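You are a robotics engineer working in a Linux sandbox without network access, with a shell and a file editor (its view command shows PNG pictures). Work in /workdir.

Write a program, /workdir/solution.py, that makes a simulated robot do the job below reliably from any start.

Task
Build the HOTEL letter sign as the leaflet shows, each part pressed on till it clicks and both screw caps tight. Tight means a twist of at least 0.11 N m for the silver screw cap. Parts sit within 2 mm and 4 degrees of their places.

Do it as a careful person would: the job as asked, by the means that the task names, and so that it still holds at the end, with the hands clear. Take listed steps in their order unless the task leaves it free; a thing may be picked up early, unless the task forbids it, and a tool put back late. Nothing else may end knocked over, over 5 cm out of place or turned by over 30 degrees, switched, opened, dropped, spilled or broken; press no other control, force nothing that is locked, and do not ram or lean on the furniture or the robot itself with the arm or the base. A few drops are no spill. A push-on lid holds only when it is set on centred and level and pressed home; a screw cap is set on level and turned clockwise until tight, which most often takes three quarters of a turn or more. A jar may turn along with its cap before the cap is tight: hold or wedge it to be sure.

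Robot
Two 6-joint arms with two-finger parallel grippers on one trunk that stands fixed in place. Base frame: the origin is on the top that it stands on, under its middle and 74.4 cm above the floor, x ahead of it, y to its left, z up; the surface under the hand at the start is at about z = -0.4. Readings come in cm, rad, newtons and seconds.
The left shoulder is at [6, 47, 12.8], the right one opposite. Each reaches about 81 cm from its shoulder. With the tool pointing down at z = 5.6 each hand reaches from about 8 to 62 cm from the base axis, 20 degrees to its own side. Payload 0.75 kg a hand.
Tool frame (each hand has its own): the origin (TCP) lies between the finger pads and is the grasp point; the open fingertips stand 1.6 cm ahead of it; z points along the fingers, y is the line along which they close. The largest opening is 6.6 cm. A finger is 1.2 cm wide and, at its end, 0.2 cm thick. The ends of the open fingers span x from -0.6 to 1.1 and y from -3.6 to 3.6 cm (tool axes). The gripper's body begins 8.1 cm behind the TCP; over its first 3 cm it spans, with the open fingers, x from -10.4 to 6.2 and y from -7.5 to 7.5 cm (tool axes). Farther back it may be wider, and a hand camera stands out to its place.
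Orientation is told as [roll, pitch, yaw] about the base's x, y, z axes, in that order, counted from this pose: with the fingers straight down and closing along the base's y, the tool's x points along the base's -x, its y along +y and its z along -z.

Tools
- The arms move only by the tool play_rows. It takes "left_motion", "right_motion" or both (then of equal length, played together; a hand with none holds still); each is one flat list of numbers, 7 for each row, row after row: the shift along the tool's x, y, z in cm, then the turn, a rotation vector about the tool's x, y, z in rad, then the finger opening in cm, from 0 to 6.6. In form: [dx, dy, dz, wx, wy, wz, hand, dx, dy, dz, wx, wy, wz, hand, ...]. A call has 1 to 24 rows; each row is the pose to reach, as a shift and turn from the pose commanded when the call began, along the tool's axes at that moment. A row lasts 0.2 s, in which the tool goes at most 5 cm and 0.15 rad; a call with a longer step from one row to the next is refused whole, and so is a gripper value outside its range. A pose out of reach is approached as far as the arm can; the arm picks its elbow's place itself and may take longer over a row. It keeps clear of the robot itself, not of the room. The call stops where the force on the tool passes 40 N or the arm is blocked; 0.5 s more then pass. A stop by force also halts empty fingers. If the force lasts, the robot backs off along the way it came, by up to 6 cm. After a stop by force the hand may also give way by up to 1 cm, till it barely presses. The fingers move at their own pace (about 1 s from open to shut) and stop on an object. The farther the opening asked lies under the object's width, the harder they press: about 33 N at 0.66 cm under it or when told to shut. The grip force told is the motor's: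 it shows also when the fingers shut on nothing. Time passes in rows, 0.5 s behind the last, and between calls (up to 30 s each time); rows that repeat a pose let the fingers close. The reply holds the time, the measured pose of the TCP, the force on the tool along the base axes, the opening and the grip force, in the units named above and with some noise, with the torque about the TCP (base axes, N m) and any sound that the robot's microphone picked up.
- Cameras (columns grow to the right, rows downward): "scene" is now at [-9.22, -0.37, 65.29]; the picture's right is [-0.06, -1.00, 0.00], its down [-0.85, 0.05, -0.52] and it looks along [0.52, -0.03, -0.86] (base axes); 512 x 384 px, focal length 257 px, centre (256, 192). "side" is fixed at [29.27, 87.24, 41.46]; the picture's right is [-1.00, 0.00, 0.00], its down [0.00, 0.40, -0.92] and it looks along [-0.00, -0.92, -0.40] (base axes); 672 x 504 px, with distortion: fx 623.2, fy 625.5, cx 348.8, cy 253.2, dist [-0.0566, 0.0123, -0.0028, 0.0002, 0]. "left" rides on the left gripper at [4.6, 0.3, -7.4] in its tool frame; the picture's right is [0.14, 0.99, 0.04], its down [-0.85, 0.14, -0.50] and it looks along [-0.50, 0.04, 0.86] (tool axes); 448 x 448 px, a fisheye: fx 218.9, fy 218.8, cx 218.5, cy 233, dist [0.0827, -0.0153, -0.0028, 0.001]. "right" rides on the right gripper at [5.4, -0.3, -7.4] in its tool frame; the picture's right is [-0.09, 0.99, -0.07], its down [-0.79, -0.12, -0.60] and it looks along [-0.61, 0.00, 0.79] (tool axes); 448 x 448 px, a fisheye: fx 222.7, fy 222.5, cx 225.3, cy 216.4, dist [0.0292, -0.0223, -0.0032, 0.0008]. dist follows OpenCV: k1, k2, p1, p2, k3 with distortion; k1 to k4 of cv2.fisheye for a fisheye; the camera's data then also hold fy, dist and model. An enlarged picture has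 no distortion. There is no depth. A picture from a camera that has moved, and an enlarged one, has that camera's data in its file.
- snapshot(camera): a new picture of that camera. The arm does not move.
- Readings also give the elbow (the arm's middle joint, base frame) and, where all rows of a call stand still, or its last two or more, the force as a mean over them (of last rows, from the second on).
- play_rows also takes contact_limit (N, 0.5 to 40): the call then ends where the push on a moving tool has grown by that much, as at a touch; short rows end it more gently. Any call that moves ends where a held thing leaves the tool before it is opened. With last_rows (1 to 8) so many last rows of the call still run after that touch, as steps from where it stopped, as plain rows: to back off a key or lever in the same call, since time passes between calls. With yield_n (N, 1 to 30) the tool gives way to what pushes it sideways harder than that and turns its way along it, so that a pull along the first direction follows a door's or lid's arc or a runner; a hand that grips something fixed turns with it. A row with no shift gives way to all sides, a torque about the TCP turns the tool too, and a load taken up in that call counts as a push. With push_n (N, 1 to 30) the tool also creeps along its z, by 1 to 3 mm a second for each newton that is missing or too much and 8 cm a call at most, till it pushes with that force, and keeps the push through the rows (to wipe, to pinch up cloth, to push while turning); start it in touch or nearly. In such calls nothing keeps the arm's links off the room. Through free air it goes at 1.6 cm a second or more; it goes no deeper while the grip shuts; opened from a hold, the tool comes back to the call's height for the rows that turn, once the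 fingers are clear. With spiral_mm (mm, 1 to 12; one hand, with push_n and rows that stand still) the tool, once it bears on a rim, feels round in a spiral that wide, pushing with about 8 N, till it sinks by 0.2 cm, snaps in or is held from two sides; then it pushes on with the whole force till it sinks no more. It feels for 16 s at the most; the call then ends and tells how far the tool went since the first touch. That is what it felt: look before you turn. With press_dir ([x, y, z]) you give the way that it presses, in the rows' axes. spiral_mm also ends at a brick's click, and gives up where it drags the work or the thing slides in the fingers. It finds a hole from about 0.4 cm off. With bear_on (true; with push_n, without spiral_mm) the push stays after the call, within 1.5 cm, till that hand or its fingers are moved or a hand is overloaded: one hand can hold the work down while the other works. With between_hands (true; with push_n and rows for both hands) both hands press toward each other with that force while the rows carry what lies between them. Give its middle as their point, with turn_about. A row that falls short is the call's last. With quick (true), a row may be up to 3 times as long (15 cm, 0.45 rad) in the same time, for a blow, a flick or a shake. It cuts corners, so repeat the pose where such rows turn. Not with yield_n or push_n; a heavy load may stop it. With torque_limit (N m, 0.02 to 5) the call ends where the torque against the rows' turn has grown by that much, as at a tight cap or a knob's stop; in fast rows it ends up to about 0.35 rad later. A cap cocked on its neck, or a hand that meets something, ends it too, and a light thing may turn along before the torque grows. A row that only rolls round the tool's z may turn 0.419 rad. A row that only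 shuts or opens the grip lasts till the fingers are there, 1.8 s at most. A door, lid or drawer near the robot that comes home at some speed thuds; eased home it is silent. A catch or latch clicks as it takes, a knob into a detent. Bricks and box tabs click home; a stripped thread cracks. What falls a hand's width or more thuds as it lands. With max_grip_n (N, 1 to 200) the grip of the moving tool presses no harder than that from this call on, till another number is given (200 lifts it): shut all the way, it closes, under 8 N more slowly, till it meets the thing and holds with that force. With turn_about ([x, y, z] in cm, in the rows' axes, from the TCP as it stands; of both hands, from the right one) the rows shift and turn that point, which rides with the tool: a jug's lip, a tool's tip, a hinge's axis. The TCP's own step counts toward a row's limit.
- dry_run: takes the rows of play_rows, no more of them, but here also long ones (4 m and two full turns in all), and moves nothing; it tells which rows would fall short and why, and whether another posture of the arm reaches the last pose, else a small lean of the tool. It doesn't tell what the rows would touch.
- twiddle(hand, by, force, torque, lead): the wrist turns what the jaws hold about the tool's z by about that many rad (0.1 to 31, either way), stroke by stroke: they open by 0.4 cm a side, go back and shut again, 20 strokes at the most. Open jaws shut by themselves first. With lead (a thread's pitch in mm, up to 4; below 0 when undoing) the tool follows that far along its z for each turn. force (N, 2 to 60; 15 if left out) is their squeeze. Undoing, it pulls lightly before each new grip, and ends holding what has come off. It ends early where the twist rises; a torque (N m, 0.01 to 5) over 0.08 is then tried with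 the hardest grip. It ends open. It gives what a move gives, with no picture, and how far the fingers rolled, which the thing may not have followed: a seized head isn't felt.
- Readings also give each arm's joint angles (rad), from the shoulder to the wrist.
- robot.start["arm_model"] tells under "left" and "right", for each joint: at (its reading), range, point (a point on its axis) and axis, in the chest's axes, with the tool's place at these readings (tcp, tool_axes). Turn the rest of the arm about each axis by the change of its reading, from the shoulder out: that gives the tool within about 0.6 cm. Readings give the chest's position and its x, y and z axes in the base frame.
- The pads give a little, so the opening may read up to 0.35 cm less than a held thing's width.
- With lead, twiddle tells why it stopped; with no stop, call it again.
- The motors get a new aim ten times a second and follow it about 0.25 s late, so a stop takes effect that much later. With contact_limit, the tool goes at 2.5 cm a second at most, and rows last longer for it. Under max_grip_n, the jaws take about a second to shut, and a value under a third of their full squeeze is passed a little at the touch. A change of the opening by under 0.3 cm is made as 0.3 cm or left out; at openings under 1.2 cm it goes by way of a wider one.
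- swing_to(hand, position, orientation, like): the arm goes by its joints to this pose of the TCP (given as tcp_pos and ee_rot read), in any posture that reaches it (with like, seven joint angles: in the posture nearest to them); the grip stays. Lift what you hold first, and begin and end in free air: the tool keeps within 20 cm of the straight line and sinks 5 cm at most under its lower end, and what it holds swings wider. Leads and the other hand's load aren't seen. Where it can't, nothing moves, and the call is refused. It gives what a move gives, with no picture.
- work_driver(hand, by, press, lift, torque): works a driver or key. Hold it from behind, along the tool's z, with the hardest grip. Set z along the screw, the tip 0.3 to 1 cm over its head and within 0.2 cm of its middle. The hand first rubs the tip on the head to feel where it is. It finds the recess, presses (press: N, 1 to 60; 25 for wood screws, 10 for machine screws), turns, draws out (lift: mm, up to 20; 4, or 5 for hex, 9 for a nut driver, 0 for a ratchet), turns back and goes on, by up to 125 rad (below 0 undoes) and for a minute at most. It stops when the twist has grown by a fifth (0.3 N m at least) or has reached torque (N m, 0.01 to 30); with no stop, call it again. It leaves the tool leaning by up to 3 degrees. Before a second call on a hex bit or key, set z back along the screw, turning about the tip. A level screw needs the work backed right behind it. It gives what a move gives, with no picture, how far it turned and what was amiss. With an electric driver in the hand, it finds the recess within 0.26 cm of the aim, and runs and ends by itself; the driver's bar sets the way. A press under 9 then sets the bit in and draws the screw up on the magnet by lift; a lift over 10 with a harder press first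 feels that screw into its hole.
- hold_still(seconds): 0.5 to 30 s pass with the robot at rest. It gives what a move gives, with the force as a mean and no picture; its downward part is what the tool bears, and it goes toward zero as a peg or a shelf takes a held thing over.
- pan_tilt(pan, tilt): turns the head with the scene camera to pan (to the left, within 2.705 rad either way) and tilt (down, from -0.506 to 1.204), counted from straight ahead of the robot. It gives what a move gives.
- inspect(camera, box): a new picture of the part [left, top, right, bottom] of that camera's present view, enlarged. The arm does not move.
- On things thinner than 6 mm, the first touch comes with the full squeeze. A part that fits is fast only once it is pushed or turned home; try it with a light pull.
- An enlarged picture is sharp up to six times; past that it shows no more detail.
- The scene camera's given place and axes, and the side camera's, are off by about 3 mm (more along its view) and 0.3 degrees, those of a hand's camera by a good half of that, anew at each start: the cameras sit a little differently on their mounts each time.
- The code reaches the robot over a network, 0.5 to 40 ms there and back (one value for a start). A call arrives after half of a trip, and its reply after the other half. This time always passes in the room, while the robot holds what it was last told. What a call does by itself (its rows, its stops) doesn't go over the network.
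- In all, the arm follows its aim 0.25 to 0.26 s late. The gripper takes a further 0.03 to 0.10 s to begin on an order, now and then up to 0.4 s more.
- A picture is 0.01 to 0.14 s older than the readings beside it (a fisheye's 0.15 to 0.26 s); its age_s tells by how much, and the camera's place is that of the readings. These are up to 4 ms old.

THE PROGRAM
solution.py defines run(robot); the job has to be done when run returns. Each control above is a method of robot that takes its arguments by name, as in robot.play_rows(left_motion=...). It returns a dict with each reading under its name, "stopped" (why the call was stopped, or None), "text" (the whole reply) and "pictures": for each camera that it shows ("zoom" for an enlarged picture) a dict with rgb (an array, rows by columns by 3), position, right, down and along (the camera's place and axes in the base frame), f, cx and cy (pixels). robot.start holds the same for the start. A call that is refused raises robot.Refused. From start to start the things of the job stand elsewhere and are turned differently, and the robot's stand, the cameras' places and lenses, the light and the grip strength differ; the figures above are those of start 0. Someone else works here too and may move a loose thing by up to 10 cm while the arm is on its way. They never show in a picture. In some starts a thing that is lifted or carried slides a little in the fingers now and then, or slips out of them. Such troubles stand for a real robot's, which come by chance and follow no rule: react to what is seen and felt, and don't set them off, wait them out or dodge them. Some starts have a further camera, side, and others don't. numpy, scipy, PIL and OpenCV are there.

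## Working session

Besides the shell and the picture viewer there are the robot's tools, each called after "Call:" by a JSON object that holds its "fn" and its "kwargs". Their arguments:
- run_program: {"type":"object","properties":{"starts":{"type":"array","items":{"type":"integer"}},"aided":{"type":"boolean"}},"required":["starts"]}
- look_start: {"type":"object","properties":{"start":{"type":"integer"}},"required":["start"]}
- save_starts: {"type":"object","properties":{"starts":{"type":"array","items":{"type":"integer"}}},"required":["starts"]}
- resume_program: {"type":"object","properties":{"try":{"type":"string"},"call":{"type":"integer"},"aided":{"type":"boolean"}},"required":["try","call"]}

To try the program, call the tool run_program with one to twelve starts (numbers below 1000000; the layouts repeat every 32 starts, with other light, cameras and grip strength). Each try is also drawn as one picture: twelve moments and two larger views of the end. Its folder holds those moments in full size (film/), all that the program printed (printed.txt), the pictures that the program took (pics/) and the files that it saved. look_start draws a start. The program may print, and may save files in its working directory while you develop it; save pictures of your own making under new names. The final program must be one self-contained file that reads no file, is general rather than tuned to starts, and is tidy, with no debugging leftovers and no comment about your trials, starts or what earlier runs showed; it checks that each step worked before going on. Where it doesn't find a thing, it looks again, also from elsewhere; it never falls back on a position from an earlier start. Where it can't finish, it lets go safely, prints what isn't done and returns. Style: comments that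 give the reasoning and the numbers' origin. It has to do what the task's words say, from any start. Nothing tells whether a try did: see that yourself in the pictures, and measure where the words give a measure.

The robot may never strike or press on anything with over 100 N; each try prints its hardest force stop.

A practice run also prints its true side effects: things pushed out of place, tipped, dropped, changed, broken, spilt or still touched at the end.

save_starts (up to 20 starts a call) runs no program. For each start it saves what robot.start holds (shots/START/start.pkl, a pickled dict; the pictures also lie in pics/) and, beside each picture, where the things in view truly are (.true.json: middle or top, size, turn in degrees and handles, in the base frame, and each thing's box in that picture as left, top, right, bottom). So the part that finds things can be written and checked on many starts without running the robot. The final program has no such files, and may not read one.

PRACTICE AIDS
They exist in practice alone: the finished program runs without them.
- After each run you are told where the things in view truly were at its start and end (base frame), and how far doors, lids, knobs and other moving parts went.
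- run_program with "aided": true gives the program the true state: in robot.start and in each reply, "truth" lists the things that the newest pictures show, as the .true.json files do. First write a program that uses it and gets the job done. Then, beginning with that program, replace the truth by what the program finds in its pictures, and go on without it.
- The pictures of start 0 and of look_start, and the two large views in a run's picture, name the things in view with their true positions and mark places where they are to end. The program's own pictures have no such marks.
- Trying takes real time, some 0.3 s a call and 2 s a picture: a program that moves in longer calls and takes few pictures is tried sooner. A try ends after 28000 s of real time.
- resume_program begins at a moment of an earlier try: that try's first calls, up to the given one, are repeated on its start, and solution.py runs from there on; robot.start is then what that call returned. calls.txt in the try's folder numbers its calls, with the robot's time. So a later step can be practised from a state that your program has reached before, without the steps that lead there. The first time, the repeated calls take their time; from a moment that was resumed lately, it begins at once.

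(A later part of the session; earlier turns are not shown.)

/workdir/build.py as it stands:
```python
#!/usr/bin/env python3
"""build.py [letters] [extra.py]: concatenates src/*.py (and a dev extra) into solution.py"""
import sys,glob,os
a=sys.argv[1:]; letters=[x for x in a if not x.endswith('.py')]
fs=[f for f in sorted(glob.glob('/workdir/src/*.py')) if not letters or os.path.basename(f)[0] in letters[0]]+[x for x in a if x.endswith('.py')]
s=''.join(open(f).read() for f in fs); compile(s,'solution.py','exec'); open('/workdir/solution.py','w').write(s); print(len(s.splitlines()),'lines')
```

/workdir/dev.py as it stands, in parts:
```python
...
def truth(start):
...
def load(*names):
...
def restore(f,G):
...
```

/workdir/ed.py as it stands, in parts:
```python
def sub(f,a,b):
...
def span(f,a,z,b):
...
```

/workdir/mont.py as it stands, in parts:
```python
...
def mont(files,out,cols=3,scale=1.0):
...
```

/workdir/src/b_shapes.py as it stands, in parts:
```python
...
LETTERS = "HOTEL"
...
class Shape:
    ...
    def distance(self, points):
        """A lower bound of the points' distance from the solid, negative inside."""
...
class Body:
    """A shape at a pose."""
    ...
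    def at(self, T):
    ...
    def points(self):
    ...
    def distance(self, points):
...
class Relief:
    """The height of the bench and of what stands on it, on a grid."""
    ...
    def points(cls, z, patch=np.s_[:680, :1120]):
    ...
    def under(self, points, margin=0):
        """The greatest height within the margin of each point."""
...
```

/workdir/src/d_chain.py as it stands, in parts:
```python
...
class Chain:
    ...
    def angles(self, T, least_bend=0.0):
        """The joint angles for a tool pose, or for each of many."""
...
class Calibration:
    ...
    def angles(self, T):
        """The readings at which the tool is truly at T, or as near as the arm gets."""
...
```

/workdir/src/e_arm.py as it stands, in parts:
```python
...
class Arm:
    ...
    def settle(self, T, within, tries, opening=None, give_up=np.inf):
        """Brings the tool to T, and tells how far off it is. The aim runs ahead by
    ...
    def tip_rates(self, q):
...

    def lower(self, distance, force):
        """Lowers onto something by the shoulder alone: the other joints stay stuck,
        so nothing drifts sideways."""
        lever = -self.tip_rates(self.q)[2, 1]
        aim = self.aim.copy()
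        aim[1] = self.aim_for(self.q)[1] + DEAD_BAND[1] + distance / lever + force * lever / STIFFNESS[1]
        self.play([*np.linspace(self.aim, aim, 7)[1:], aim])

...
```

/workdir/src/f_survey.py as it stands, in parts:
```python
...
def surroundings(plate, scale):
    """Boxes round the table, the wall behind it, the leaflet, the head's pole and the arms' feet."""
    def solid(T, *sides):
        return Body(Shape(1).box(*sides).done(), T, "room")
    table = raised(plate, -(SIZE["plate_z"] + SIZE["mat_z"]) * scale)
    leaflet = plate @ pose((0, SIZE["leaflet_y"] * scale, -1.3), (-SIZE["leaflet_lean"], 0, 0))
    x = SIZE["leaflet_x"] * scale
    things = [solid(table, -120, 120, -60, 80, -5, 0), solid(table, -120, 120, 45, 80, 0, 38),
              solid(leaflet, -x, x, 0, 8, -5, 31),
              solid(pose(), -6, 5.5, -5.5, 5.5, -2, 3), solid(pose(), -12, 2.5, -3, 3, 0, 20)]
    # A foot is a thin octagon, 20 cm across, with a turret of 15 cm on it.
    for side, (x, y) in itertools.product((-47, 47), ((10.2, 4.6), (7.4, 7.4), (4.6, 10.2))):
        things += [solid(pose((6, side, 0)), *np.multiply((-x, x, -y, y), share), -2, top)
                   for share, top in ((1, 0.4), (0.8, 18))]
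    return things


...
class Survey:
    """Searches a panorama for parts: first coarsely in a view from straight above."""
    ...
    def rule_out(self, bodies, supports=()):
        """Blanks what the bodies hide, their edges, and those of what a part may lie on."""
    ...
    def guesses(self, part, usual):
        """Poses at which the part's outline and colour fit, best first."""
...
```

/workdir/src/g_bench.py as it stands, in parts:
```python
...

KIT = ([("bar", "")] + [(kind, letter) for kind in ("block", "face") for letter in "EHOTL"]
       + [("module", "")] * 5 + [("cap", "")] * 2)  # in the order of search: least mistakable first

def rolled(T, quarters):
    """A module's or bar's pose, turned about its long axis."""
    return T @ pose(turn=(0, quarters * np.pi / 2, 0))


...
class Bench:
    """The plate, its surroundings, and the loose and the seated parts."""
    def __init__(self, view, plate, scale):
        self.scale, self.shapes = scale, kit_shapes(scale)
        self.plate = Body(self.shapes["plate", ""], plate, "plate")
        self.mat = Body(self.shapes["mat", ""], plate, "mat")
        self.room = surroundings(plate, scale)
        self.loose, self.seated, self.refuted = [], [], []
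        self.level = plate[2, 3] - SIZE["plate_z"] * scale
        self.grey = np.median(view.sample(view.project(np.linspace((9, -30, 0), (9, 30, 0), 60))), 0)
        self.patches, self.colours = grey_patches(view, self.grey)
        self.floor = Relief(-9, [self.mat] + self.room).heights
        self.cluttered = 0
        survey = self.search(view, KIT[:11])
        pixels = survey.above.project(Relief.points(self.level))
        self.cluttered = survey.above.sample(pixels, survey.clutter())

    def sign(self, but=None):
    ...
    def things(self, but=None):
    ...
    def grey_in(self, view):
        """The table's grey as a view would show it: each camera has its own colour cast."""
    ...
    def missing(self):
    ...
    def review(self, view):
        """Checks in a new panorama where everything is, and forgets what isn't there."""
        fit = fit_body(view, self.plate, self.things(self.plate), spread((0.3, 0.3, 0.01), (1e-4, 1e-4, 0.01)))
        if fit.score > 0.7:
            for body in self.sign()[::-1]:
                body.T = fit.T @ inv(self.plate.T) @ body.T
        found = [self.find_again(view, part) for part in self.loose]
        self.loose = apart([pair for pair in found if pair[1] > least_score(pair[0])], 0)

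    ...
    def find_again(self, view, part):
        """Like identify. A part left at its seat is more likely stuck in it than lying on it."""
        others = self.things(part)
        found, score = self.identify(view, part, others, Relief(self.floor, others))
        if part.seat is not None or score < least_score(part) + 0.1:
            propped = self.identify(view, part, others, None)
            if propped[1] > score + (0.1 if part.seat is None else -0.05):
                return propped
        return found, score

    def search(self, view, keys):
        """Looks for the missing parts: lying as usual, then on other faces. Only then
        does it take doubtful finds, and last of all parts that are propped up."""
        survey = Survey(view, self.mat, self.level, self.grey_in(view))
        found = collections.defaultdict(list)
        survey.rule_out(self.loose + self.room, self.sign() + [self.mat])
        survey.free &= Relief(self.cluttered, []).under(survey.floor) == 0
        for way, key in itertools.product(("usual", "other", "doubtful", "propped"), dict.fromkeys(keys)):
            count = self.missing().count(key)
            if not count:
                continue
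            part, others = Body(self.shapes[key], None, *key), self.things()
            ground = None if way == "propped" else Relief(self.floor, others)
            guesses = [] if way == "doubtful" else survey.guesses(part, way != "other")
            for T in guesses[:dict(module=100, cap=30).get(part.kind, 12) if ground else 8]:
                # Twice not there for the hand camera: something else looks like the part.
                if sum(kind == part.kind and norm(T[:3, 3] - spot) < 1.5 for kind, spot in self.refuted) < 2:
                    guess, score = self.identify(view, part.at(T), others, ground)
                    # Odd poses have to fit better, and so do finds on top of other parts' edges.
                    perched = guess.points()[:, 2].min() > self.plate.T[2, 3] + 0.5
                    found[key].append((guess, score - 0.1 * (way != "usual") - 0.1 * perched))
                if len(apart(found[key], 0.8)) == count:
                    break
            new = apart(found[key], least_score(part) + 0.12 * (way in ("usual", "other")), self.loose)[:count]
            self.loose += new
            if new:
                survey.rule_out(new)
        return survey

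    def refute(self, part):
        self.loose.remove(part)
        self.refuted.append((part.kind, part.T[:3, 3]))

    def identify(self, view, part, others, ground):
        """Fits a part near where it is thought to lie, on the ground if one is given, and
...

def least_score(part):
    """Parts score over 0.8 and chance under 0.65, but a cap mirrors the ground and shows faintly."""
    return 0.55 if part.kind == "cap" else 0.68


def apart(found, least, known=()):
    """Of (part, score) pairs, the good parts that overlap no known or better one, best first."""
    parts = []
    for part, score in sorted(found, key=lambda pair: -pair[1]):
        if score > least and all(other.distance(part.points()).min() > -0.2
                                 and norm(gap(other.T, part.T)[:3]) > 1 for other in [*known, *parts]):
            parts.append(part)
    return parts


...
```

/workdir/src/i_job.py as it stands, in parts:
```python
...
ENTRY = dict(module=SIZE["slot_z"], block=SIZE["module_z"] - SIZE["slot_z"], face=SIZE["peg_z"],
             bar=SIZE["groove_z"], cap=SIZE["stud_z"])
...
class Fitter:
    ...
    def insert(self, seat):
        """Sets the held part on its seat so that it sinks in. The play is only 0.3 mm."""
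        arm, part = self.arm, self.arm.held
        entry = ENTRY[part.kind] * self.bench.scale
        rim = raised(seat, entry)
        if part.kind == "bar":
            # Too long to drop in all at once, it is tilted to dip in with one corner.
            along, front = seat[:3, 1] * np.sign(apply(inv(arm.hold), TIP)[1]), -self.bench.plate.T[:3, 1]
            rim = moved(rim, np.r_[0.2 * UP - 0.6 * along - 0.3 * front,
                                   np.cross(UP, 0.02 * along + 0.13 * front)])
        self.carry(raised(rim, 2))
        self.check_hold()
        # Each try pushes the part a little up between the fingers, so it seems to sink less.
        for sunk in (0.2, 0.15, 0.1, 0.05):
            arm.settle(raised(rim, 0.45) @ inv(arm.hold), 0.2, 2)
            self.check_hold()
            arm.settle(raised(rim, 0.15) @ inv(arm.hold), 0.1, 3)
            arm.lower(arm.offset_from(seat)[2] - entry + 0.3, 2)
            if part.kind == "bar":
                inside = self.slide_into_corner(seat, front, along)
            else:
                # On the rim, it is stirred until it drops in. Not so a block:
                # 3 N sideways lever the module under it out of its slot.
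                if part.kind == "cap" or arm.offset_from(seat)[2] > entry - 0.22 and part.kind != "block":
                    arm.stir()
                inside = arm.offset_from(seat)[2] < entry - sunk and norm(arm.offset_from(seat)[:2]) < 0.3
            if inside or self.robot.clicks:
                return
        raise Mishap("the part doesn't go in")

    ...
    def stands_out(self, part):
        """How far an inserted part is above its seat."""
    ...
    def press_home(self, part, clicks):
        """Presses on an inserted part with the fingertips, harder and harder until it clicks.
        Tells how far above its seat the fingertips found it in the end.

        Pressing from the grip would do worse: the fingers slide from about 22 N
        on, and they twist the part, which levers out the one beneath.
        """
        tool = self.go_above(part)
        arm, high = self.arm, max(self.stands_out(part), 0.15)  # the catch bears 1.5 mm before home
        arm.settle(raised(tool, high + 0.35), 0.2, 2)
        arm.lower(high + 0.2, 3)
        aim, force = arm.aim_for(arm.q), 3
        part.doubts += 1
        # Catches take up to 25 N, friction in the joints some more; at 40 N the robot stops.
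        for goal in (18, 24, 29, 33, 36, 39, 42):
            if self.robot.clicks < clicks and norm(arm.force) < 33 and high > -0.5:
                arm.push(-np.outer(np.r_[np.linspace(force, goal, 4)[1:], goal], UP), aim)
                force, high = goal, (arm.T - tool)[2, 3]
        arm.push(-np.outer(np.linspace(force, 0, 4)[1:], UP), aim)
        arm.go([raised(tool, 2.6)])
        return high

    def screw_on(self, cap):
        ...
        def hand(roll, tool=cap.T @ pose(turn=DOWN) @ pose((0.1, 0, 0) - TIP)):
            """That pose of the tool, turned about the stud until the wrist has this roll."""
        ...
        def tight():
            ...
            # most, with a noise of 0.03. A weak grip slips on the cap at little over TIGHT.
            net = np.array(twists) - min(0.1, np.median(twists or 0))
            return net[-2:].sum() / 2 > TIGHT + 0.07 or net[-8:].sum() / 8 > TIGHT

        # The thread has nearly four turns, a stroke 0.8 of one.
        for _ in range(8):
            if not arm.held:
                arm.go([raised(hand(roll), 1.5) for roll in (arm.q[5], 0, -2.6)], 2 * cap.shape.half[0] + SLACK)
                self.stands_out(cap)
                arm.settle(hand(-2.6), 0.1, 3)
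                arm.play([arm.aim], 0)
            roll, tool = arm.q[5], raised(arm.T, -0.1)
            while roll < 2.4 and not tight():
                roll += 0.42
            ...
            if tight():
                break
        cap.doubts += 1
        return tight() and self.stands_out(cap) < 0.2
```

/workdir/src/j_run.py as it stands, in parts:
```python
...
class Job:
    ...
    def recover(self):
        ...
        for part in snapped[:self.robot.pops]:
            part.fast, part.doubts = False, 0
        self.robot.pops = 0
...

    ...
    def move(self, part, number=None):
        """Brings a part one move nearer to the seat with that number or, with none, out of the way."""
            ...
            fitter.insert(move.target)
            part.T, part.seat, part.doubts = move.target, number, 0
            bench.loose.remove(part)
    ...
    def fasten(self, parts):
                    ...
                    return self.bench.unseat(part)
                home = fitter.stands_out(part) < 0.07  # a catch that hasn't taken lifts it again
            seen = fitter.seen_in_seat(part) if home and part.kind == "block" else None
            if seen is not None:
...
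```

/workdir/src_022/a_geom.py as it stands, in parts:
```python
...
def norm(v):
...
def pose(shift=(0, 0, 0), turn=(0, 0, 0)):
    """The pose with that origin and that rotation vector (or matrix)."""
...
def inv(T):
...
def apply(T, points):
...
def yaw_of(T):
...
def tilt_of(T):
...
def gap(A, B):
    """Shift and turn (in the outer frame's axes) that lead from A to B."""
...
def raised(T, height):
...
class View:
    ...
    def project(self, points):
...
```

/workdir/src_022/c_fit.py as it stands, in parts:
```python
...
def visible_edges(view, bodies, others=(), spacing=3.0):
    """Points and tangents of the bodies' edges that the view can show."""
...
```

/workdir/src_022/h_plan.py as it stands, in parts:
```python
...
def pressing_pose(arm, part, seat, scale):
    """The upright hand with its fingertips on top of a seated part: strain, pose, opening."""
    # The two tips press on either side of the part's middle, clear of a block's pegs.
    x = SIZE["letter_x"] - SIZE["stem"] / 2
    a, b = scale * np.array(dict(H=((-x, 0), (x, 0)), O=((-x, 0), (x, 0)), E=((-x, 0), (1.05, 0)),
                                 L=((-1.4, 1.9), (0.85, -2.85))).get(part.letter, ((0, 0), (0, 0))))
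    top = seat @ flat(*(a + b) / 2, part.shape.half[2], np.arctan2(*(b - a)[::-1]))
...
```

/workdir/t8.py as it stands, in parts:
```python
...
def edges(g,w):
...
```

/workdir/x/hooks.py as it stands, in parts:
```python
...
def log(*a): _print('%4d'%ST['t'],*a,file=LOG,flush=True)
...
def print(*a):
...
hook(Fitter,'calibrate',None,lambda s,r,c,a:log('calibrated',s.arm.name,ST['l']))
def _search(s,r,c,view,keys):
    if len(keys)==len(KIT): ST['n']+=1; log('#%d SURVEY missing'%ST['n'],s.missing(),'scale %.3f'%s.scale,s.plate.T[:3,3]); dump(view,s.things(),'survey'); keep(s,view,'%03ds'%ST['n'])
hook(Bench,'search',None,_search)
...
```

```bash
cd /workdir && cat > t33.py <<'E'
import glob,re,sys,numpy as np
np.set_printoptions(precision=2,suppress=True,linewidth=200)
V=lambda l:[np.array(x.split(),float) for x in re.findall(r'\[([-0-9. e]+)\]',l)]
R=[]
for f in sorted(glob.glob('runs/%s_*/log.txt'%sys.argv[1])):
    T=open(f).read(); segs=re.split(r'\n(?= *\d+ MOVE)',T); out={}
    for s in segs:
        L=s.split('\n'); h=L[0]
        if ' seat ' in h and 'module' in h and 'took True' in s:
            P=[(int(re.search(r'push (\d+)',l)[1]),V(l)) for l in L if re.search(r'push (1[89]|[2-4]\d)',l)]
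            if not P: continue
            seat=V(h)[1]; side=1 if 'left' in h else -1; st=V([l for l in L if 'STANDS' in l][0])[1]
            d=P[0][1][-2]-seat; F=P[0][1][-1]; w=float(h.split(' w ')[1].split()[0])
            R.append([max(p[0] for p in P)+10*('snap' not in s),side,d[0],-d[1]*side,abs(d[0]),abs(d[1]),d[2],F[0],-F[1]*side,st[2],abs(st[3]),abs(st[4]),w,np.hypot(seat[0]-6,seat[1]-47*side)])
R=np.array(R); print('need side dx dout |dx| |dy| dz Fx Fout stands tx ty w reach')
for lo,hi in((0,18),(24,24),(29,36),(37,99)):
    m=(R[:,0]>=lo)&(R[:,0]<=hi); print(m.sum(),R[m].mean(0)); print('   ',R[m].std(0))
print(R[R[:,0]>=29][:,[0,2,3,6]].T)
for lo in np.arange(0,.4,.05): m=(R[:,5]>=lo)&(R[:,5]<lo+.05); print('%.2f %d/%d'%(lo,(R[m,0]>=29).sum(),m.sum()),end='; ')
E
python3 t33.py '02[1-5]'
```

```text
need side dx dout |dx| |dy| dz Fx Fout stands tx ty w reach
103 [18.    0.2  -0.02 -0.06  0.06  0.08  0.75  0.54  1.32 -0.02  0.01  0.    2.48 44.26]
    [0.   0.98 0.08 0.08 0.06 0.07 0.05 1.34 1.59 0.06 0.01 0.01 1.34 5.3 ]
25 [24.    0.12 -0.03 -0.02  0.06  0.06  0.85  0.31  0.55  0.02  0.01  0.01  2.66 42.6 ]
    [0.   0.99 0.07 0.08 0.04 0.05 0.07 1.33 1.51 0.06 0.01 0.01 1.33 7.06]
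24 [33.   -0.33 -0.01 -0.22  0.05  0.24  0.78  0.17  1.14  0.03  0.01  0.    2.59 43.37]
    [1.87 0.94 0.06 0.13 0.04 0.09 0.07 1.3  1.56 0.08 0.01 0.01 1.33 5.74]
10 [43.5  -0.2  -0.04 -0.25  0.08  0.25  0.78  0.44  1.55  0.05  0.01  0.    2.5  43.95]
    [2.01 0.98 0.09 0.12 0.05 0.11 0.08 0.93 1.05 0.06 0.   0.01 1.38 3.81]
[[43.   33.   46.   33.   43.   46.   43.   33.   36.   33.   33.   46.   29.   33.   36.   39.   36.   33.   33.   33.   29.   33.   33.   43.   33.   33.   33.   43.   36.   33.   33.   43.
  29.   33.  ]
 [-0.05  0.05 -0.13 -0.12  0.08 -0.09 -0.02 -0.03  0.08 -0.01 -0.06  0.    0.02 -0.02  0.03 -0.16  0.02 -0.06 -0.1   0.04  0.03 -0.04  0.   -0.12 -0.06  0.02  0.06  0.12  0.02  0.02  0.03  0.02
   0.03 -0.17]
 [-0.17 -0.17 -0.38 -0.35 -0.12 -0.31  0.02 -0.27 -0.14 -0.23 -0.31 -0.28 -0.22 -0.19 -0.2  -0.31 -0.2  -0.22  0.15 -0.29 -0.23 -0.18 -0.43 -0.35 -0.38  0.09 -0.21 -0.26 -0.25 -0.37 -0.13 -0.29
  -0.2  -0.34]
 [ 0.79  0.71  0.71  0.68  0.8   0.81  0.97  0.77  0.74  0.73  0.72  0.73  0.69  0.78  0.76  0.68  0.8   0.86  0.86  0.74  0.73  0.77  0.78  0.75  0.68  0.84  0.91  0.86  0.9   0.75  0.9   0.73
   0.84  0.81]]
0.00 1/58; 0.05 1/33; 0.10 3/25; 0.15 7/16; 0.20 6/12; 0.25 6/8; 0.30 5/5; 0.35 4/4; 
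```

```bash
cd /workdir && cp -r src src_025 && cat ed.py && sed -n '/^class Body/,/^class Relief/p' src/b_shapes.py && cat t24.py
```

```text
def sub(f,a,b):
    f=[x for x in __import__('glob').glob('/workdir/src/*.py') if x.split('/')[-1][0]==f][0] if len(f)==1 else f
    s=open(f).read(); assert s.count(a)==1,(f,s.count(a),a); open(f,'w').write(s.replace(a,b))
def span(f,a,z,b):
    f=[x for x in __import__('glob').glob('/workdir/src/*.py') if x.split('/')[-1][0]==f][0] if len(f)==1 else f
    s=open(f).read(); assert s.count(a)==1,(f,s.count(a),a); i=s.index(a); j=s.index(z,i+1) if z else len(s); open(f,'w').write(s[:i]+b+s[j:])
class Body:
    """A shape at a pose."""

    def __init__(self, shape, T, kind="", letter=""):
        self.shape, self.T, self.kind, self.letter = shape, T, kind, letter
        # For the four long faces of a module or bar, from its z on: known
        # to be the top (1), known not to be (-1), or not known (0).
        self.tops = np.zeros(4)
        self.seat = None                           # the number of the seat that it was put into
        self.fast, self.doubts = False, 0          # clicked or tight there; vain attempts at that

    def at(self, T):
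        twin = copy.copy(self)
        twin.T = T
        return twin

    def points(self):
        return apply(self.T, self.shape.points)

    def distance(self, points):
        return self.shape.distance(apply(inv(self.T), points))

    def entry(self, starts, rays):
        return self.shape.entry(apply(inv(self.T), starts), rays @ self.T[:3, :3])


class Relief:
from dev import *
import sys,time
exec(load(*'abcdefgh'))
np.set_printoptions(precision=1,suppress=True,linewidth=200)
st=pickle.load(open('shots/0/start.pkl','rb'))
class A: pass
arms=[]
for h in('left','right'):
    a=A(); a.name=h; a.chain=Chain(st['arm_model'][h],np.array(st['chest position'])); arms.append(a)
for d in sorted(glob.glob('runs/%s_*'%sys.argv[2]))[int(sys.argv[1])::2]:
    b0,view=restore(d+'/001s.pkl',globals()); t=time.time()
    b=Bench(view,b0.plate.T,b0.scale); b.search(view,KIT); out=[]
    for p in b.loose:
        if min(norm((p.T-o.T)[:3,3]) for o in b0.loose if o.kind==p.kind)>.3: out.append((p.kind,p.letter,p.T[:3,3]))
    print(d[-2:],'%.0fs'%(time.time()-t),b.missing(),out,flush=True)
    for p in b.loose:
        if not np.isfinite(Grasps(p.shape,p.kind,p.letter,b.scale).costs(p.T,Relief(b.floor+4*b.cluttered,[b.plate]),arms).min()): print('  ungraspable',p.kind,p.letter,p.T[:3,3])
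```

```bash
cd /workdir && cat > t34.py <<'E'
import glob,re,sys,numpy as np,collections
np.set_printoptions(precision=2,suppress=True,linewidth=200)
S=collections.defaultdict(list)
for f in sorted(glob.glob('runs/%s_*/log.txt'%sys.argv[1])):
    T=open(f).read(); segs=re.split(r'\n(?= *\d+ MOVE)',T)
    for s in segs:
        L=s.split('\n'); h=L[0]
        if 'MOVE' in h and 'took True' in s:
            S[h.split()[2],'first'].append(float(re.search(r' part ([0-9.]+)',s)[1]))
            S[h.split()[2],'last'].append(float(re.search(r'took True (?:[0-9.]+/)?([0-9.]+)',s)[1]))
            if 'snap' in s or 'cap' in h: S[h.split()[2],'seated']+=list(map(float,re.findall(r'STANDS ([0-9.]+)',s)))
for k in sorted(S): print(*k,len(S[k]),np.sort(S[k])[:10],np.median(S[k]))
E
python3 t34.py '02[4-5]'
python3 - <<'E'
from ed import *
span('g','KIT = ([("bar"','\n\ndef rolled','''KINDS = ("bar", "block", "face", "module", "cap")  # in the order of search: least mistakable first
KIT = ([("bar", "")] + [(kind, letter) for kind in ("block", "face") for letter in LETTERS]
       + [("module", "")] * 5 + [("cap", "")] * 2)
''')
sub('g','self.search(view, KIT[:11])','self.search(view, KINDS[:3])')
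span('g','    def search(self, view, keys):','    def refute','''    def search(self, view, kinds=KINDS):
        """Looks for the missing parts: lying as usual, then on other faces. Only then
        does it take doubtful finds, and last of all parts that are propped up."""
        survey = Survey(view, self.mat, self.level, self.grey_in(view))
        found = collections.defaultdict(list)
        survey.rule_out(self.loose + self.room, self.sign() + [self.mat])
        survey.free &= Relief(self.cluttered, []).under(survey.floor) == 0
        for way, kind in itertools.product(("usual", "other", "doubtful", "propped"), kinds):
            least = least_score(kind) + 0.12 * (way in ("usual", "other"))
            while True:
                for key in dict.fromkeys(self.missing()):
                    if key[0] == kind and way != "doubtful":
                        found[kind] += self.try_guesses(survey, key, way)
                # An L is most of a T or an E, so a spot goes to the letter that fits best.
                known = len(self.loose)
                for part, score in sorted(found[kind], key=lambda pair: -pair[1]):
                    if (kind, part.letter) in self.missing():
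                        self.loose += apart([(part, score)], least, self.loose)
                if len(self.loose) == known:
                    break
                survey.rule_out(self.loose[known:])
        return survey

    def try_guesses(self, survey, key, way):
        """Fits a part at the survey's guesses until it has enough sure finds. Gives (part, score) pairs."""
        part, others, found = Body(self.shapes[key], None, *key), self.things(), []
        ground = None if way == "propped" else Relief(self.floor, others)
        tries = dict(module=100, cap=30).get(part.kind, 12) if ground else 8
        for T in survey.guesses(part, way != "other")[:tries]:
            # Twice not there for the hand camera: something else looks like the part.
            if sum(other == key and norm(T[:3, 3] - spot) < 1.5 for other, spot in self.refuted) < 2:
                guess, score = self.identify(survey.view, part.at(T), others, ground)
                # Odd poses have to fit better, and so do finds on top of other parts' edges.
                perched = guess.points()[:, 2].min() > self.plate.T[2, 3] + 0.5
                found.append((guess, score - 0.1 * (way != "usual") - 0.1 * perched))
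            if len(apart(found, 0.88 if part.letter else 0.8, self.loose)) == self.missing().count(key):
                break
        return found

''')
sub('g','self.refuted.append((part.kind, part.T[:3, 3]))','self.refuted.append(((part.kind, part.letter), part.T[:3, 3]))')
sub('g','''def least_score(part):
    """Parts score over 0.8 and chance under 0.65, but a cap mirrors the ground and shows faintly."""
    return 0.55 if part.kind == "cap" else 0.68''','''def least_score(kind):
    """Parts score over 0.8 and chance under 0.65, but a cap mirrors the ground and shows faintly."""
    return 0.55 if kind == "cap" else 0.68''')
import re,glob
for f in glob.glob('src/*.py'):
    s=open(f).read(); t=s.replace('least_score(part)','least_score(part.kind)').replace('least_score(pair[0])','least_score(pair[0].kind)').replace(', KIT)',')')
    if t!=s: open(f,'w').write(t)
sub('x/hooks.py','def _search(s,r,c,view,keys):\n    if len(keys)==len(KIT):','def _search(s,r,c,view,keys=KINDS):\n    if keys==KINDS:')
sub('f','''    # A foot is a thin octagon, 20 cm across, with a turret of 15 cm on it.''','''    # A foot is a thin octagon, 20 cm across, with a turret of 14 cm on it. The
    # shoulder above that always turns its narrow side to the hand.''')
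sub('f','((1, 0.4), (0.8, 18))','((1, 0.4), (0.68, 8), (0.35, 18))')
sub('h','''    # The two tips press on either side of the part's middle, clear of a block's pegs.
''','''    # The two tips press on either side of the part's middle, clear of a block's pegs.
    # Even on a module they are apart: pressed 2 mm off its middle, it tips and doesn't click.
''')
sub('h','''    a, b = scale * np.array(dict(H=((-x, 0), (x, 0)), O=((-x, 0), (x, 0)), E=((-x, 0), (1.05, 0)),
                                 L=((-1.4, 1.9), (0.85, -2.85))).get(part.letter, ((0, 0), (0, 0))))''',
'''    spots = dict(H=((-x, 0), (x, 0)), O=((-x, 0), (x, 0)), E=((-x, 0), (1.05, 0)), L=((-1.4, 1.9), (0.85, -2.85)))
    a, b = scale * np.array(spots.get(part.letter, ((-0.27, 0), (0.27, 0))))''')
sub('e','''    def lower(self, distance, force):''','''    def above(self, T, height):
        """The pose from which lower, along its arc about the shoulder, gets to T."""
        way = self.tip_rates(self.calibration.angles(T))[:3, 1]
        return pose(height * way / way[2]) @ T

    def lower(self, distance, force):''')
sub('i','arm.settle(raised(tool, high + 0.35), 0.2, 2)','arm.settle(arm.above(raised(tool, high), 0.35), 0.2, 3)')
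sub('i','arm.settle(raised(rim, 0.15) @ inv(arm.hold), 0.1, 3)','arm.settle(arm.above(rim @ inv(arm.hold), 0.15), 0.1, 3)')
E
```

```text
bar first 26 [0.79 0.8  0.83 0.84 0.86 0.87 0.87 0.88 0.88 0.88] 0.91
bar last 26 [0.62 0.73 0.79 0.79 0.8  0.8  0.82 0.84 0.85 0.85] 0.88
bar seated 22 [0.83 0.83 0.86 0.86 0.9  0.91 0.92 0.92 0.92 0.92] 0.93
block first 161 [0.59 0.75 0.85 0.85 0.87 0.87 0.87 0.87 0.88 0.88] 0.96
block last 161 [0.72 0.74 0.84 0.87 0.87 0.88 0.89 0.9  0.9  0.9 ] 0.97
block seated 225 [0.78 0.83 0.84 0.85 0.87 0.87 0.88 0.89 0.89 0.9 ] 0.98
cap first 57 [0.54 0.6  0.63 0.64 0.64 0.64 0.64 0.65 0.65 0.66] 0.75
cap last 57 [0.54 0.55 0.6  0.6  0.61 0.61 0.62 0.67 0.67 0.67] 0.76
cap seated 207 [0.21 0.52 0.53 0.55 0.75 0.75 0.75 0.76 0.76 0.77] 0.88
face first 150 [0.69 0.77 0.78 0.79 0.79 0.8  0.81 0.84 0.85 0.86] 0.95
face last 150 [0.86 0.88 0.9  0.9  0.91 0.91 0.92 0.92 0.92 0.92] 0.97
face seated 114 [0.85 0.9  0.91 0.91 0.92 0.92 0.92 0.93 0.93 0.93] 0.97
module first 200 [0.68 0.72 0.73 0.73 0.76 0.77 0.77 0.78 0.78 0.78] 0.91
module last 200 [0.52 0.56 0.57 0.64 0.64 0.66 0.69 0.71 0.71 0.72] 0.88
module seated 122 [0.87 0.88 0.88 0.89 0.89 0.9  0.9  0.9  0.9  0.9 ] 0.96
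```

```bash
cd /workdir && python3 - <<'E'
from ed import *
sub('i','if score < least_score(part.kind) - 0.1:','if score < least_score(part.kind) - 0.05:')
sub('i','if (fit.score > least_score(part.kind) and norm(off[:, :2]).max() < 0.35\n                and abs(off[:, 2].mean()) < ENTRY[part.kind] - 0.1):','if fit.score > 0.68 and norm(off[:, :2]).max() < 0.35 and abs(off[:, 2].mean()) < ENTRY[part.kind] - 0.1:')
sub('i','''        for sunk in (0.2, 0.15, 0.1, 0.05):''','''        # A cap has to sink further, or it would tip off the stud.
        for sunk in (0.3,) * 3 if part.kind == "cap" else (0.2, 0.15, 0.1, 0.05):''')
sub('i','''                self.stands_out(cap)
''','''                self.stands_out(cap)
                cap.doubts = 0
''')
sub('i','''        cap.doubts += 1
        return tight() and self.stands_out(cap) < 0.2''','''        return tight() and self.stands_out(cap) < 0.35''')
sub('b','''        self.fast, self.doubts = False, 0          # clicked or tight there; vain attempts at that
''','''        self.fast, self.doubts = False, 0          # clicked or tight there; vain attempts at that
        self.was_fast = False                      # until something nearby was heard to come loose
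''')
sub('j','part.fast, part.doubts = False, 0','part.fast, part.was_fast, part.doubts = False, True, 0')
sub('j','part.T, part.seat, part.doubts = move.target, number, 0','part.T, part.seat, part.was_fast, part.doubts = move.target, number, False, 0')
sub('j','''                home = fitter.stands_out(part) < 0.07  # a catch that hasn't taken lifts it again
''','''                home = part.was_fast and fitter.stands_out(part) < 0.07
''')
sub('g','''        others = self.things(part)
        found, score = self.identify(view, part, others, Relief(self.floor, others))
        if part.seat is not None or score < least_score(part.kind) + 0.1:
            propped = self.identify(view, part, others, None)
            if propped[1] > score + (0.1 if part.seat is None else -0.05):
                return propped
''','''        others = self.things(part)
        ground = Relief(self.floor, others)
        found, score = self.identify(view, part, others, ground)
        if part.seat is not None or score < least_score(part.kind) + 0.1:
            propped, better = self.identify(view, part, others, None)
            sunk = propped.points()[:, 2].min() < ground.under(propped.points()).min() - 0.25
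            if better > score + (0.1 + sunk if part.seat is None else -0.05):
                return propped, better
''')
E
sed -i 's/b.search(view,KIT)/b.search(view)/; s/if o.kind==p.kind)>.3/if (o.kind,o.letter)==(p.kind,p.letter))>.3/' t24.py; sed -i 's/if min(norm((p.T-o.T)\[:3,3\]) for o in b0.loose if (o.kind,o.letter)==(p.kind,p.letter))/if min([9]+[norm((p.T-o.T)[:3,3]) for o in b0.loose if (o.kind,o.letter)==(p.kind,p.letter)])/' t24.py; (python3 t24.py 0 '02[245]' > v/o0 2>&1 & python3 t24.py 1 '02[245]' > v/o1 2>&1; wait); cat v/o0 v/o1 | sed 's/ \[\] \[\]$//' | tr '\n' ';'; python3 t29.py | sed -n 5p
```

```text
Still running in the background as job /tmp/bash_jobs.1000/9d14e9af7f02 (pid 8665).
```

```bash
cd /workdir && cat v/o0 v/o1 | sed 's/ \[\] \[\]$//' | tr '\n' ';'; top -bn1 | head -12 | tail -6
```

```text
34 79s;38 78s;40 80s;42 76s;38 73s;44 74s [] [('cap', '', array([17.4, 36.3,  0.3]))];46 74s;48 95s;50 65s;52 79s;44 74s;53 83s;55 86s;37 95s;39 79s;41 80s;56 86s;43 74s;45 61s;47 132s [] [('block', 'E', array([50. , 24.7,  0.6]))];49 79s;51 81s;53 88s;51 83s;54 163s;  PID USER      PR  NI    VIRT    RES    SHR S  %CPU  %MEM     TIME+ COMMAND
 8671 agent     20   0 1316408 845908  57700 R  94.2  20.7  19:11.53 python3.13
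 8672 agent     20   0 1440980 904544  57736 R  84.3  22.2  19:11.82 python3.13
  444 root      20   0   34164  17228   5548 S   5.0   0.4   2:24.00 python3.13
    1 root      10 -10   66920  14628  10116 S   0.0   0.4   2:06.50 process_a+
    2 root      20   0       0      0      0 S   0.0   0.0   0:00.01 kthreadd
```

```bash
cd /workdir && kill -- -$(cat /tmp/bash_jobs.1000/9d14e9af7f02/pid); cat > t35.py <<'E'
from dev import *
import sys,time
exec(load(*'abcdefgh'))
np.set_printoptions(precision=0,suppress=True,linewidth=200)
b0,view=restore('runs/%s/001s.pkl'%sys.argv[1],globals())
print([(p.letter,p.T[:2,3]) for p in b0.loose if p.kind=='block'])
tg=Bench.try_guesses
def f(s,survey,key,way):
    t=time.time(); r=tg(s,survey,key,way); print(*key,way,len(r),'%.1fs'%(time.time()-t),' '.join('%s%.2f'%(p.T[:2,3],x) for p,x in sorted(r,key=lambda a:-a[1])[:3])); return r
Bench.try_guesses=f
t=time.time(); b=Bench(view,b0.plate.T,b0.scale); b.search(view); print(time.time()-t)
E
python3 t35.py 025_start54
```

```text
[('E', array([43., 26.])), ('H', array([43.,  1.])), ('O', array([43.,  9.])), ('L', array([43., 17.])), ('T', array([43., 15.]))]
bar  usual 1 1.3s [ 52. -16.]0.84
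block H usual 1 2.0s [43.  1.]0.97
block O usual 1 2.1s [43.  9.]0.94
block T usual 12 3.3s [43. 15.]0.73 [43. 26.]0.66 [41. 25.]0.65
block E usual 1 3.3s [43. 26.]0.94
block L usual 1 3.0s [43. 26.]0.89
block T usual 12 3.5s [43. 15.]0.73 [44. 43.]0.57 [42. 43.]0.39
block L usual 1 1.9s [43. 17.]0.96
block T usual 12 3.1s [44. 43.]0.57 [42. 43.]0.39 [ 65. -46.]0.39
face H usual 1 1.2s [ 24. -34.]0.90
face O usual 1 0.6s [ 47. -23.]0.99
face T usual 1 0.7s [ 47. -41.]0.99
face E usual 1 0.7s [ 42. -14.]0.99
face L usual 1 1.7s [43. -6.]0.99
block T other 12 9.4s [57. 24.]0.51 [ 59. -19.]0.47 [42. 42.]0.36
module  usual 5 1.9s [50.  1.]0.98 [50. 21.]0.94 [43. 34.]0.92
cap  usual 30 1.7s [25. 28.]0.88 [18. 28.]0.78 [46. 40.]0.47
43.86409783363342
```

```bash
cd /workdir && cat > t36.py <<'E'
from dev import *
import sys,time,json
exec(load(*'abcdefgh'))
from mont import mont
np.set_printoptions(precision=2,suppress=True,linewidth=200)
b,view=restore('runs/025_start54/001s.pkl',globals())
b.loose=[p for p in b.loose if (p.kind,p.letter)!=('block','T')]
s=Survey(view,b.mat,b.level,b.grey); s.rule_out(b.loose+b.room,b.sign()+[b.mat])
part=Body(b.shapes['block','T'],None,'block','T'); ims=[]
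def show(p,t):
    u=np.int32(view.project(np.array([43.6,42.4,1])))-75; K=3
    im=cv2.resize(view.rgb[u[1]:u[1]+150,u[0]:u[0]+150],None,fx=K,fy=K,interpolation=cv2.INTER_CUBIC).clip(0,255).astype('u1')
    for q in np.int32((view.project(visible_edges(view,[p,b.mat],spacing=4)[0])-u+.5)*K):
        if (q>0).all(): im[q[1]-1:q[1]+1,q[0]-1:q[0]+1]=(255,0,0)
    cv2.putText(im,t,(2,14),0,.5,(0,255,0),1); ims.append(im)
G=s.guesses(part,True); o=b.things()
for i,T in enumerate(G):
    if norm(T[:2,3]-(43.6,42.4))<3:
        r=[b.identify(view,part.at(T),o,g) for g in(Relief(b.floor,o),None)]
        print(i,T[:3,3],yaw_of(T),[(p.T[:3,3],round(tilt_of(p.T),2),round(x,2)) for p,x in r])
        if not ims:
            show(part.at(T),'guess'); [show(p,'%.2f'%x) for p,x in r]
mont(ims,'v/a.png',3,1)
print([t for t in truth(22) if 't block' in str(t)] if os.path.exists('shots/22') else '')
E
python3 t36.py
```

```text
0 [43.06 42.22  1.5 ] -1.884955592153876 [(array([43.67, 42.58,  0.72]), np.float64(0.0), np.float64(0.57)), (array([43.4 , 42.3 ,  1.12]), np.float64(0.16), np.float64(0.93))]
3 [41.68 42.61  1.5 ] 1.2566370614359172 [(array([42.29, 43.06,  0.72]), np.float64(0.0), np.float64(0.39)), (array([41.73, 42.68,  1.34]), np.float64(0.14), np.float64(0.49))]
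4 [43.45 43.79  1.5 ] 1.1519173063162575 [(array([44.22, 44.28,  0.72]), np.float64(0.0), np.float64(0.32)), (array([43.6 , 43.87,  1.67]), np.float64(0.14), np.float64(0.4))]
14 [41.29 41.04  1.5 ] 1.2566370614359172 [(array([41.75, 41.36,  0.7 ]), np.float64(0.0), np.float64(0.29)), (array([41.19, 41.15,  1.51]), np.float64(0.17), np.float64(0.38))]
33 [42.08 44.38  1.5 ] 1.2566370614359172 [(array([42.71, 44.83,  0.72]), np.float64(0.0), np.float64(0.29)), (array([42.13, 44.47,  1.59]), np.float64(0.15), np.float64(0.37))]
35 [45.03 43.4   1.5 ] -1.9896753472735356 [(array([45.99, 44.01,  0.7 ]), np.float64(0.0), np.float64(0.31)), (array([45.16, 43.37,  1.64]), np.float64(0.19), np.float64(0.38))]
69 [46.41 42.61  1.5 ] -0.2094395102393201 [(array([47.01, 43.17,  0.7 ]), np.float64(0.0), np.float64(0.3)), (array([46.28, 42.43,  1.33]), np.float64(0.14), np.float64(0.37))]
[{'name': 'white letter t block', 'centre': [43.6, 42.4, 1.0], 'size': [5.3, 7.5, 2.5], 'yaw': -112.0, 'tilt': 9, 'foot_top_z': [-0.8, 2.8], 'box': [270, 183, 283, 196]}]
```

View /workdir/v/a.png

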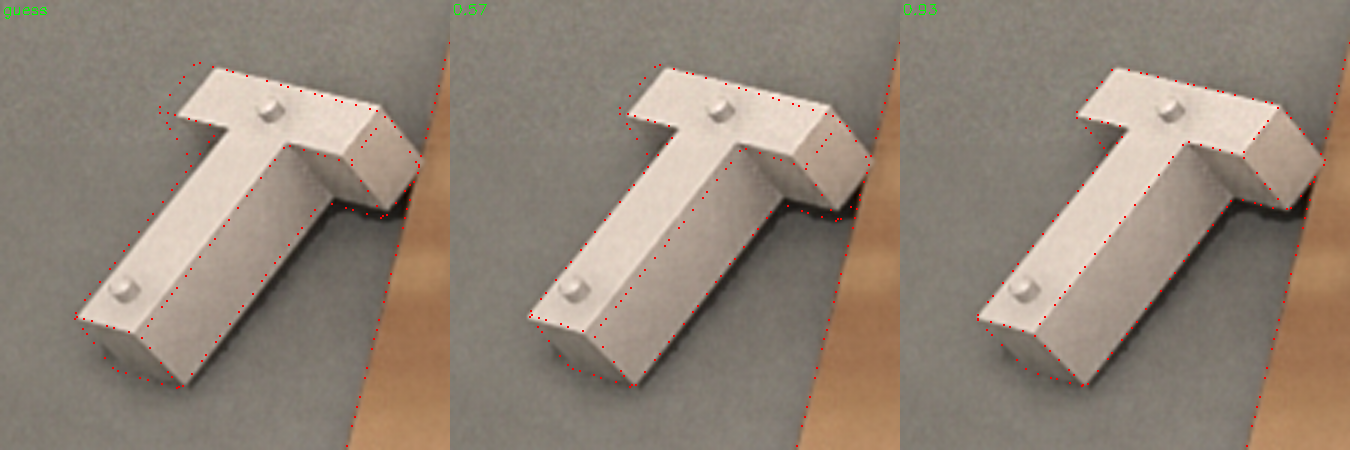

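```bash
cd /workdir && python3 - <<'E'
from ed import *
sub('g','''                # Odd poses have to fit better''','''                if part.letter and way == "usual" and 0.45 < score < 0.78:
                    guess, score = self.find_again(survey.view, guess)  # a mere corner may be on the mat
                # Odd poses have to fit better''')
sub('g','''            if len(apart(found, 0.88 if part.letter else 0.8, self.loose)) == self.missing().count(key):''','''            if len(apart(found, 0.8, self.loose)) == self.missing().count(key) and part.letter not in ("T", "L"):''')
sub('g','''tries = dict(module=100, cap=30).get(part.kind, 12) if ground else 8''','''tries = dict(module=100, cap=30).get(part.kind, 8) if ground else 8''')
sub('g','''        if score > least and all(other.distance(part.points()).min() > -0.2
                                 and norm(gap(other.T, part.T)[:3]) > 1 for other in [*known, *parts]):''','''        points = np.vstack([part.points(), apply(part.T, part.shape.core)])
        if score > least and all(other.distance(points).min() > -0.2 for other in [*known, *parts]):''')
E
python3 t35.py 025_start54; sed -n '/    def distance/,/    def entry/p' src/b_shapes.py | head -8
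```

```text
[('E', array([43., 26.])), ('H', array([43.,  1.])), ('O', array([43.,  9.])), ('L', array([43., 17.])), ('T', array([43., 15.]))]
bar  usual 1 1.7s [ 52. -16.]0.84
block H usual 1 1.4s [43.  1.]0.97
block O usual 1 1.7s [43.  9.]0.94
block T usual 8 4.6s [43. 15.]0.74 [43. 26.]0.66 [41. 25.]0.65
block E usual 1 2.9s [43. 26.]0.94
block L usual 8 5.0s [43. 17.]0.96 [43. 26.]0.89 [43.  1.]0.71
block T usual 8 3.7s [44. 43.]0.57 [42. 43.]0.39 [ 65. -46.]0.39
face H usual 1 1.4s [ 24. -34.]0.90
face O usual 1 0.7s [ 47. -23.]0.99
face T usual 8 2.9s [ 47. -41.]0.99 [43. -5.]0.79 [ 44. -14.]0.62
face E usual 1 1.4s [ 42. -14.]0.99
face L usual 8 2.6s [43. -6.]0.99 [ 42. -14.]0.84 [ 48. -42.]0.79
block T other 8 7.1s [ 65. -44.]0.32 [ 64. -43.]0.30 [ 63. -46.]0.30
block T propped 8 4.6s [43. 42.]0.83 [43. 45.]0.42 [42. 43.]0.39
module  usual 5 1.3s [50.  1.]0.98 [50. 21.]0.94 [43. 34.]0.92
cap  usual 30 2.3s [25. 28.]0.88 [18. 28.]0.78 [ 5. 37.]0.40
47.77746534347534
    def distance(self, points):
        """A lower bound of the points' distance from the solid, negative inside."""
        return (self._along_normals(points) + self.hulls[..., 3]).max(-1).min(-1)

    def _along_normals(self, vectors):
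        return np.tensordot(vectors, self.hulls[..., :3], (-1, -1))

    def entry(self, starts, rays):
```

```bash
cd /workdir && python3 - <<'E'
from ed import *
sub('g','''            sunk = propped.points()[:, 2].min() < ground.under(propped.points()).min() - 0.25
            if better > score + (0.1 + sunk if part.seat is None else -0.05):
                return propped, better
''','''            if better > score + (0.1 if part.seat is None else -0.05):
                # If a loose part seems to reach into the ground, it is nearer than it seems.
                sunk = ground.under(propped.points()).min() - propped.points()[:, 2].min()
                sight = (propped.T - view.T)[:3, 3] / (propped.T - view.T)[2, 3]
                return propped.at(pose(sight * max(sunk, 0) * (part.seat is None)) @ propped.T), better
''')
E
python3 t35.py 025_start54 | grep -E "block T|^[0-9]"; python3 t29.py | sed -n 5p; ./build.py x/hooks.py; python3 -c "import ast;ast.parse(open('solution.py').read())"
```

```text
block T usual 8 3.9s [44. 42.]0.94 [43. 15.]0.74 [43. 26.]0.66
33.12932085990906
576 108 27 39 13
2278 lines
```

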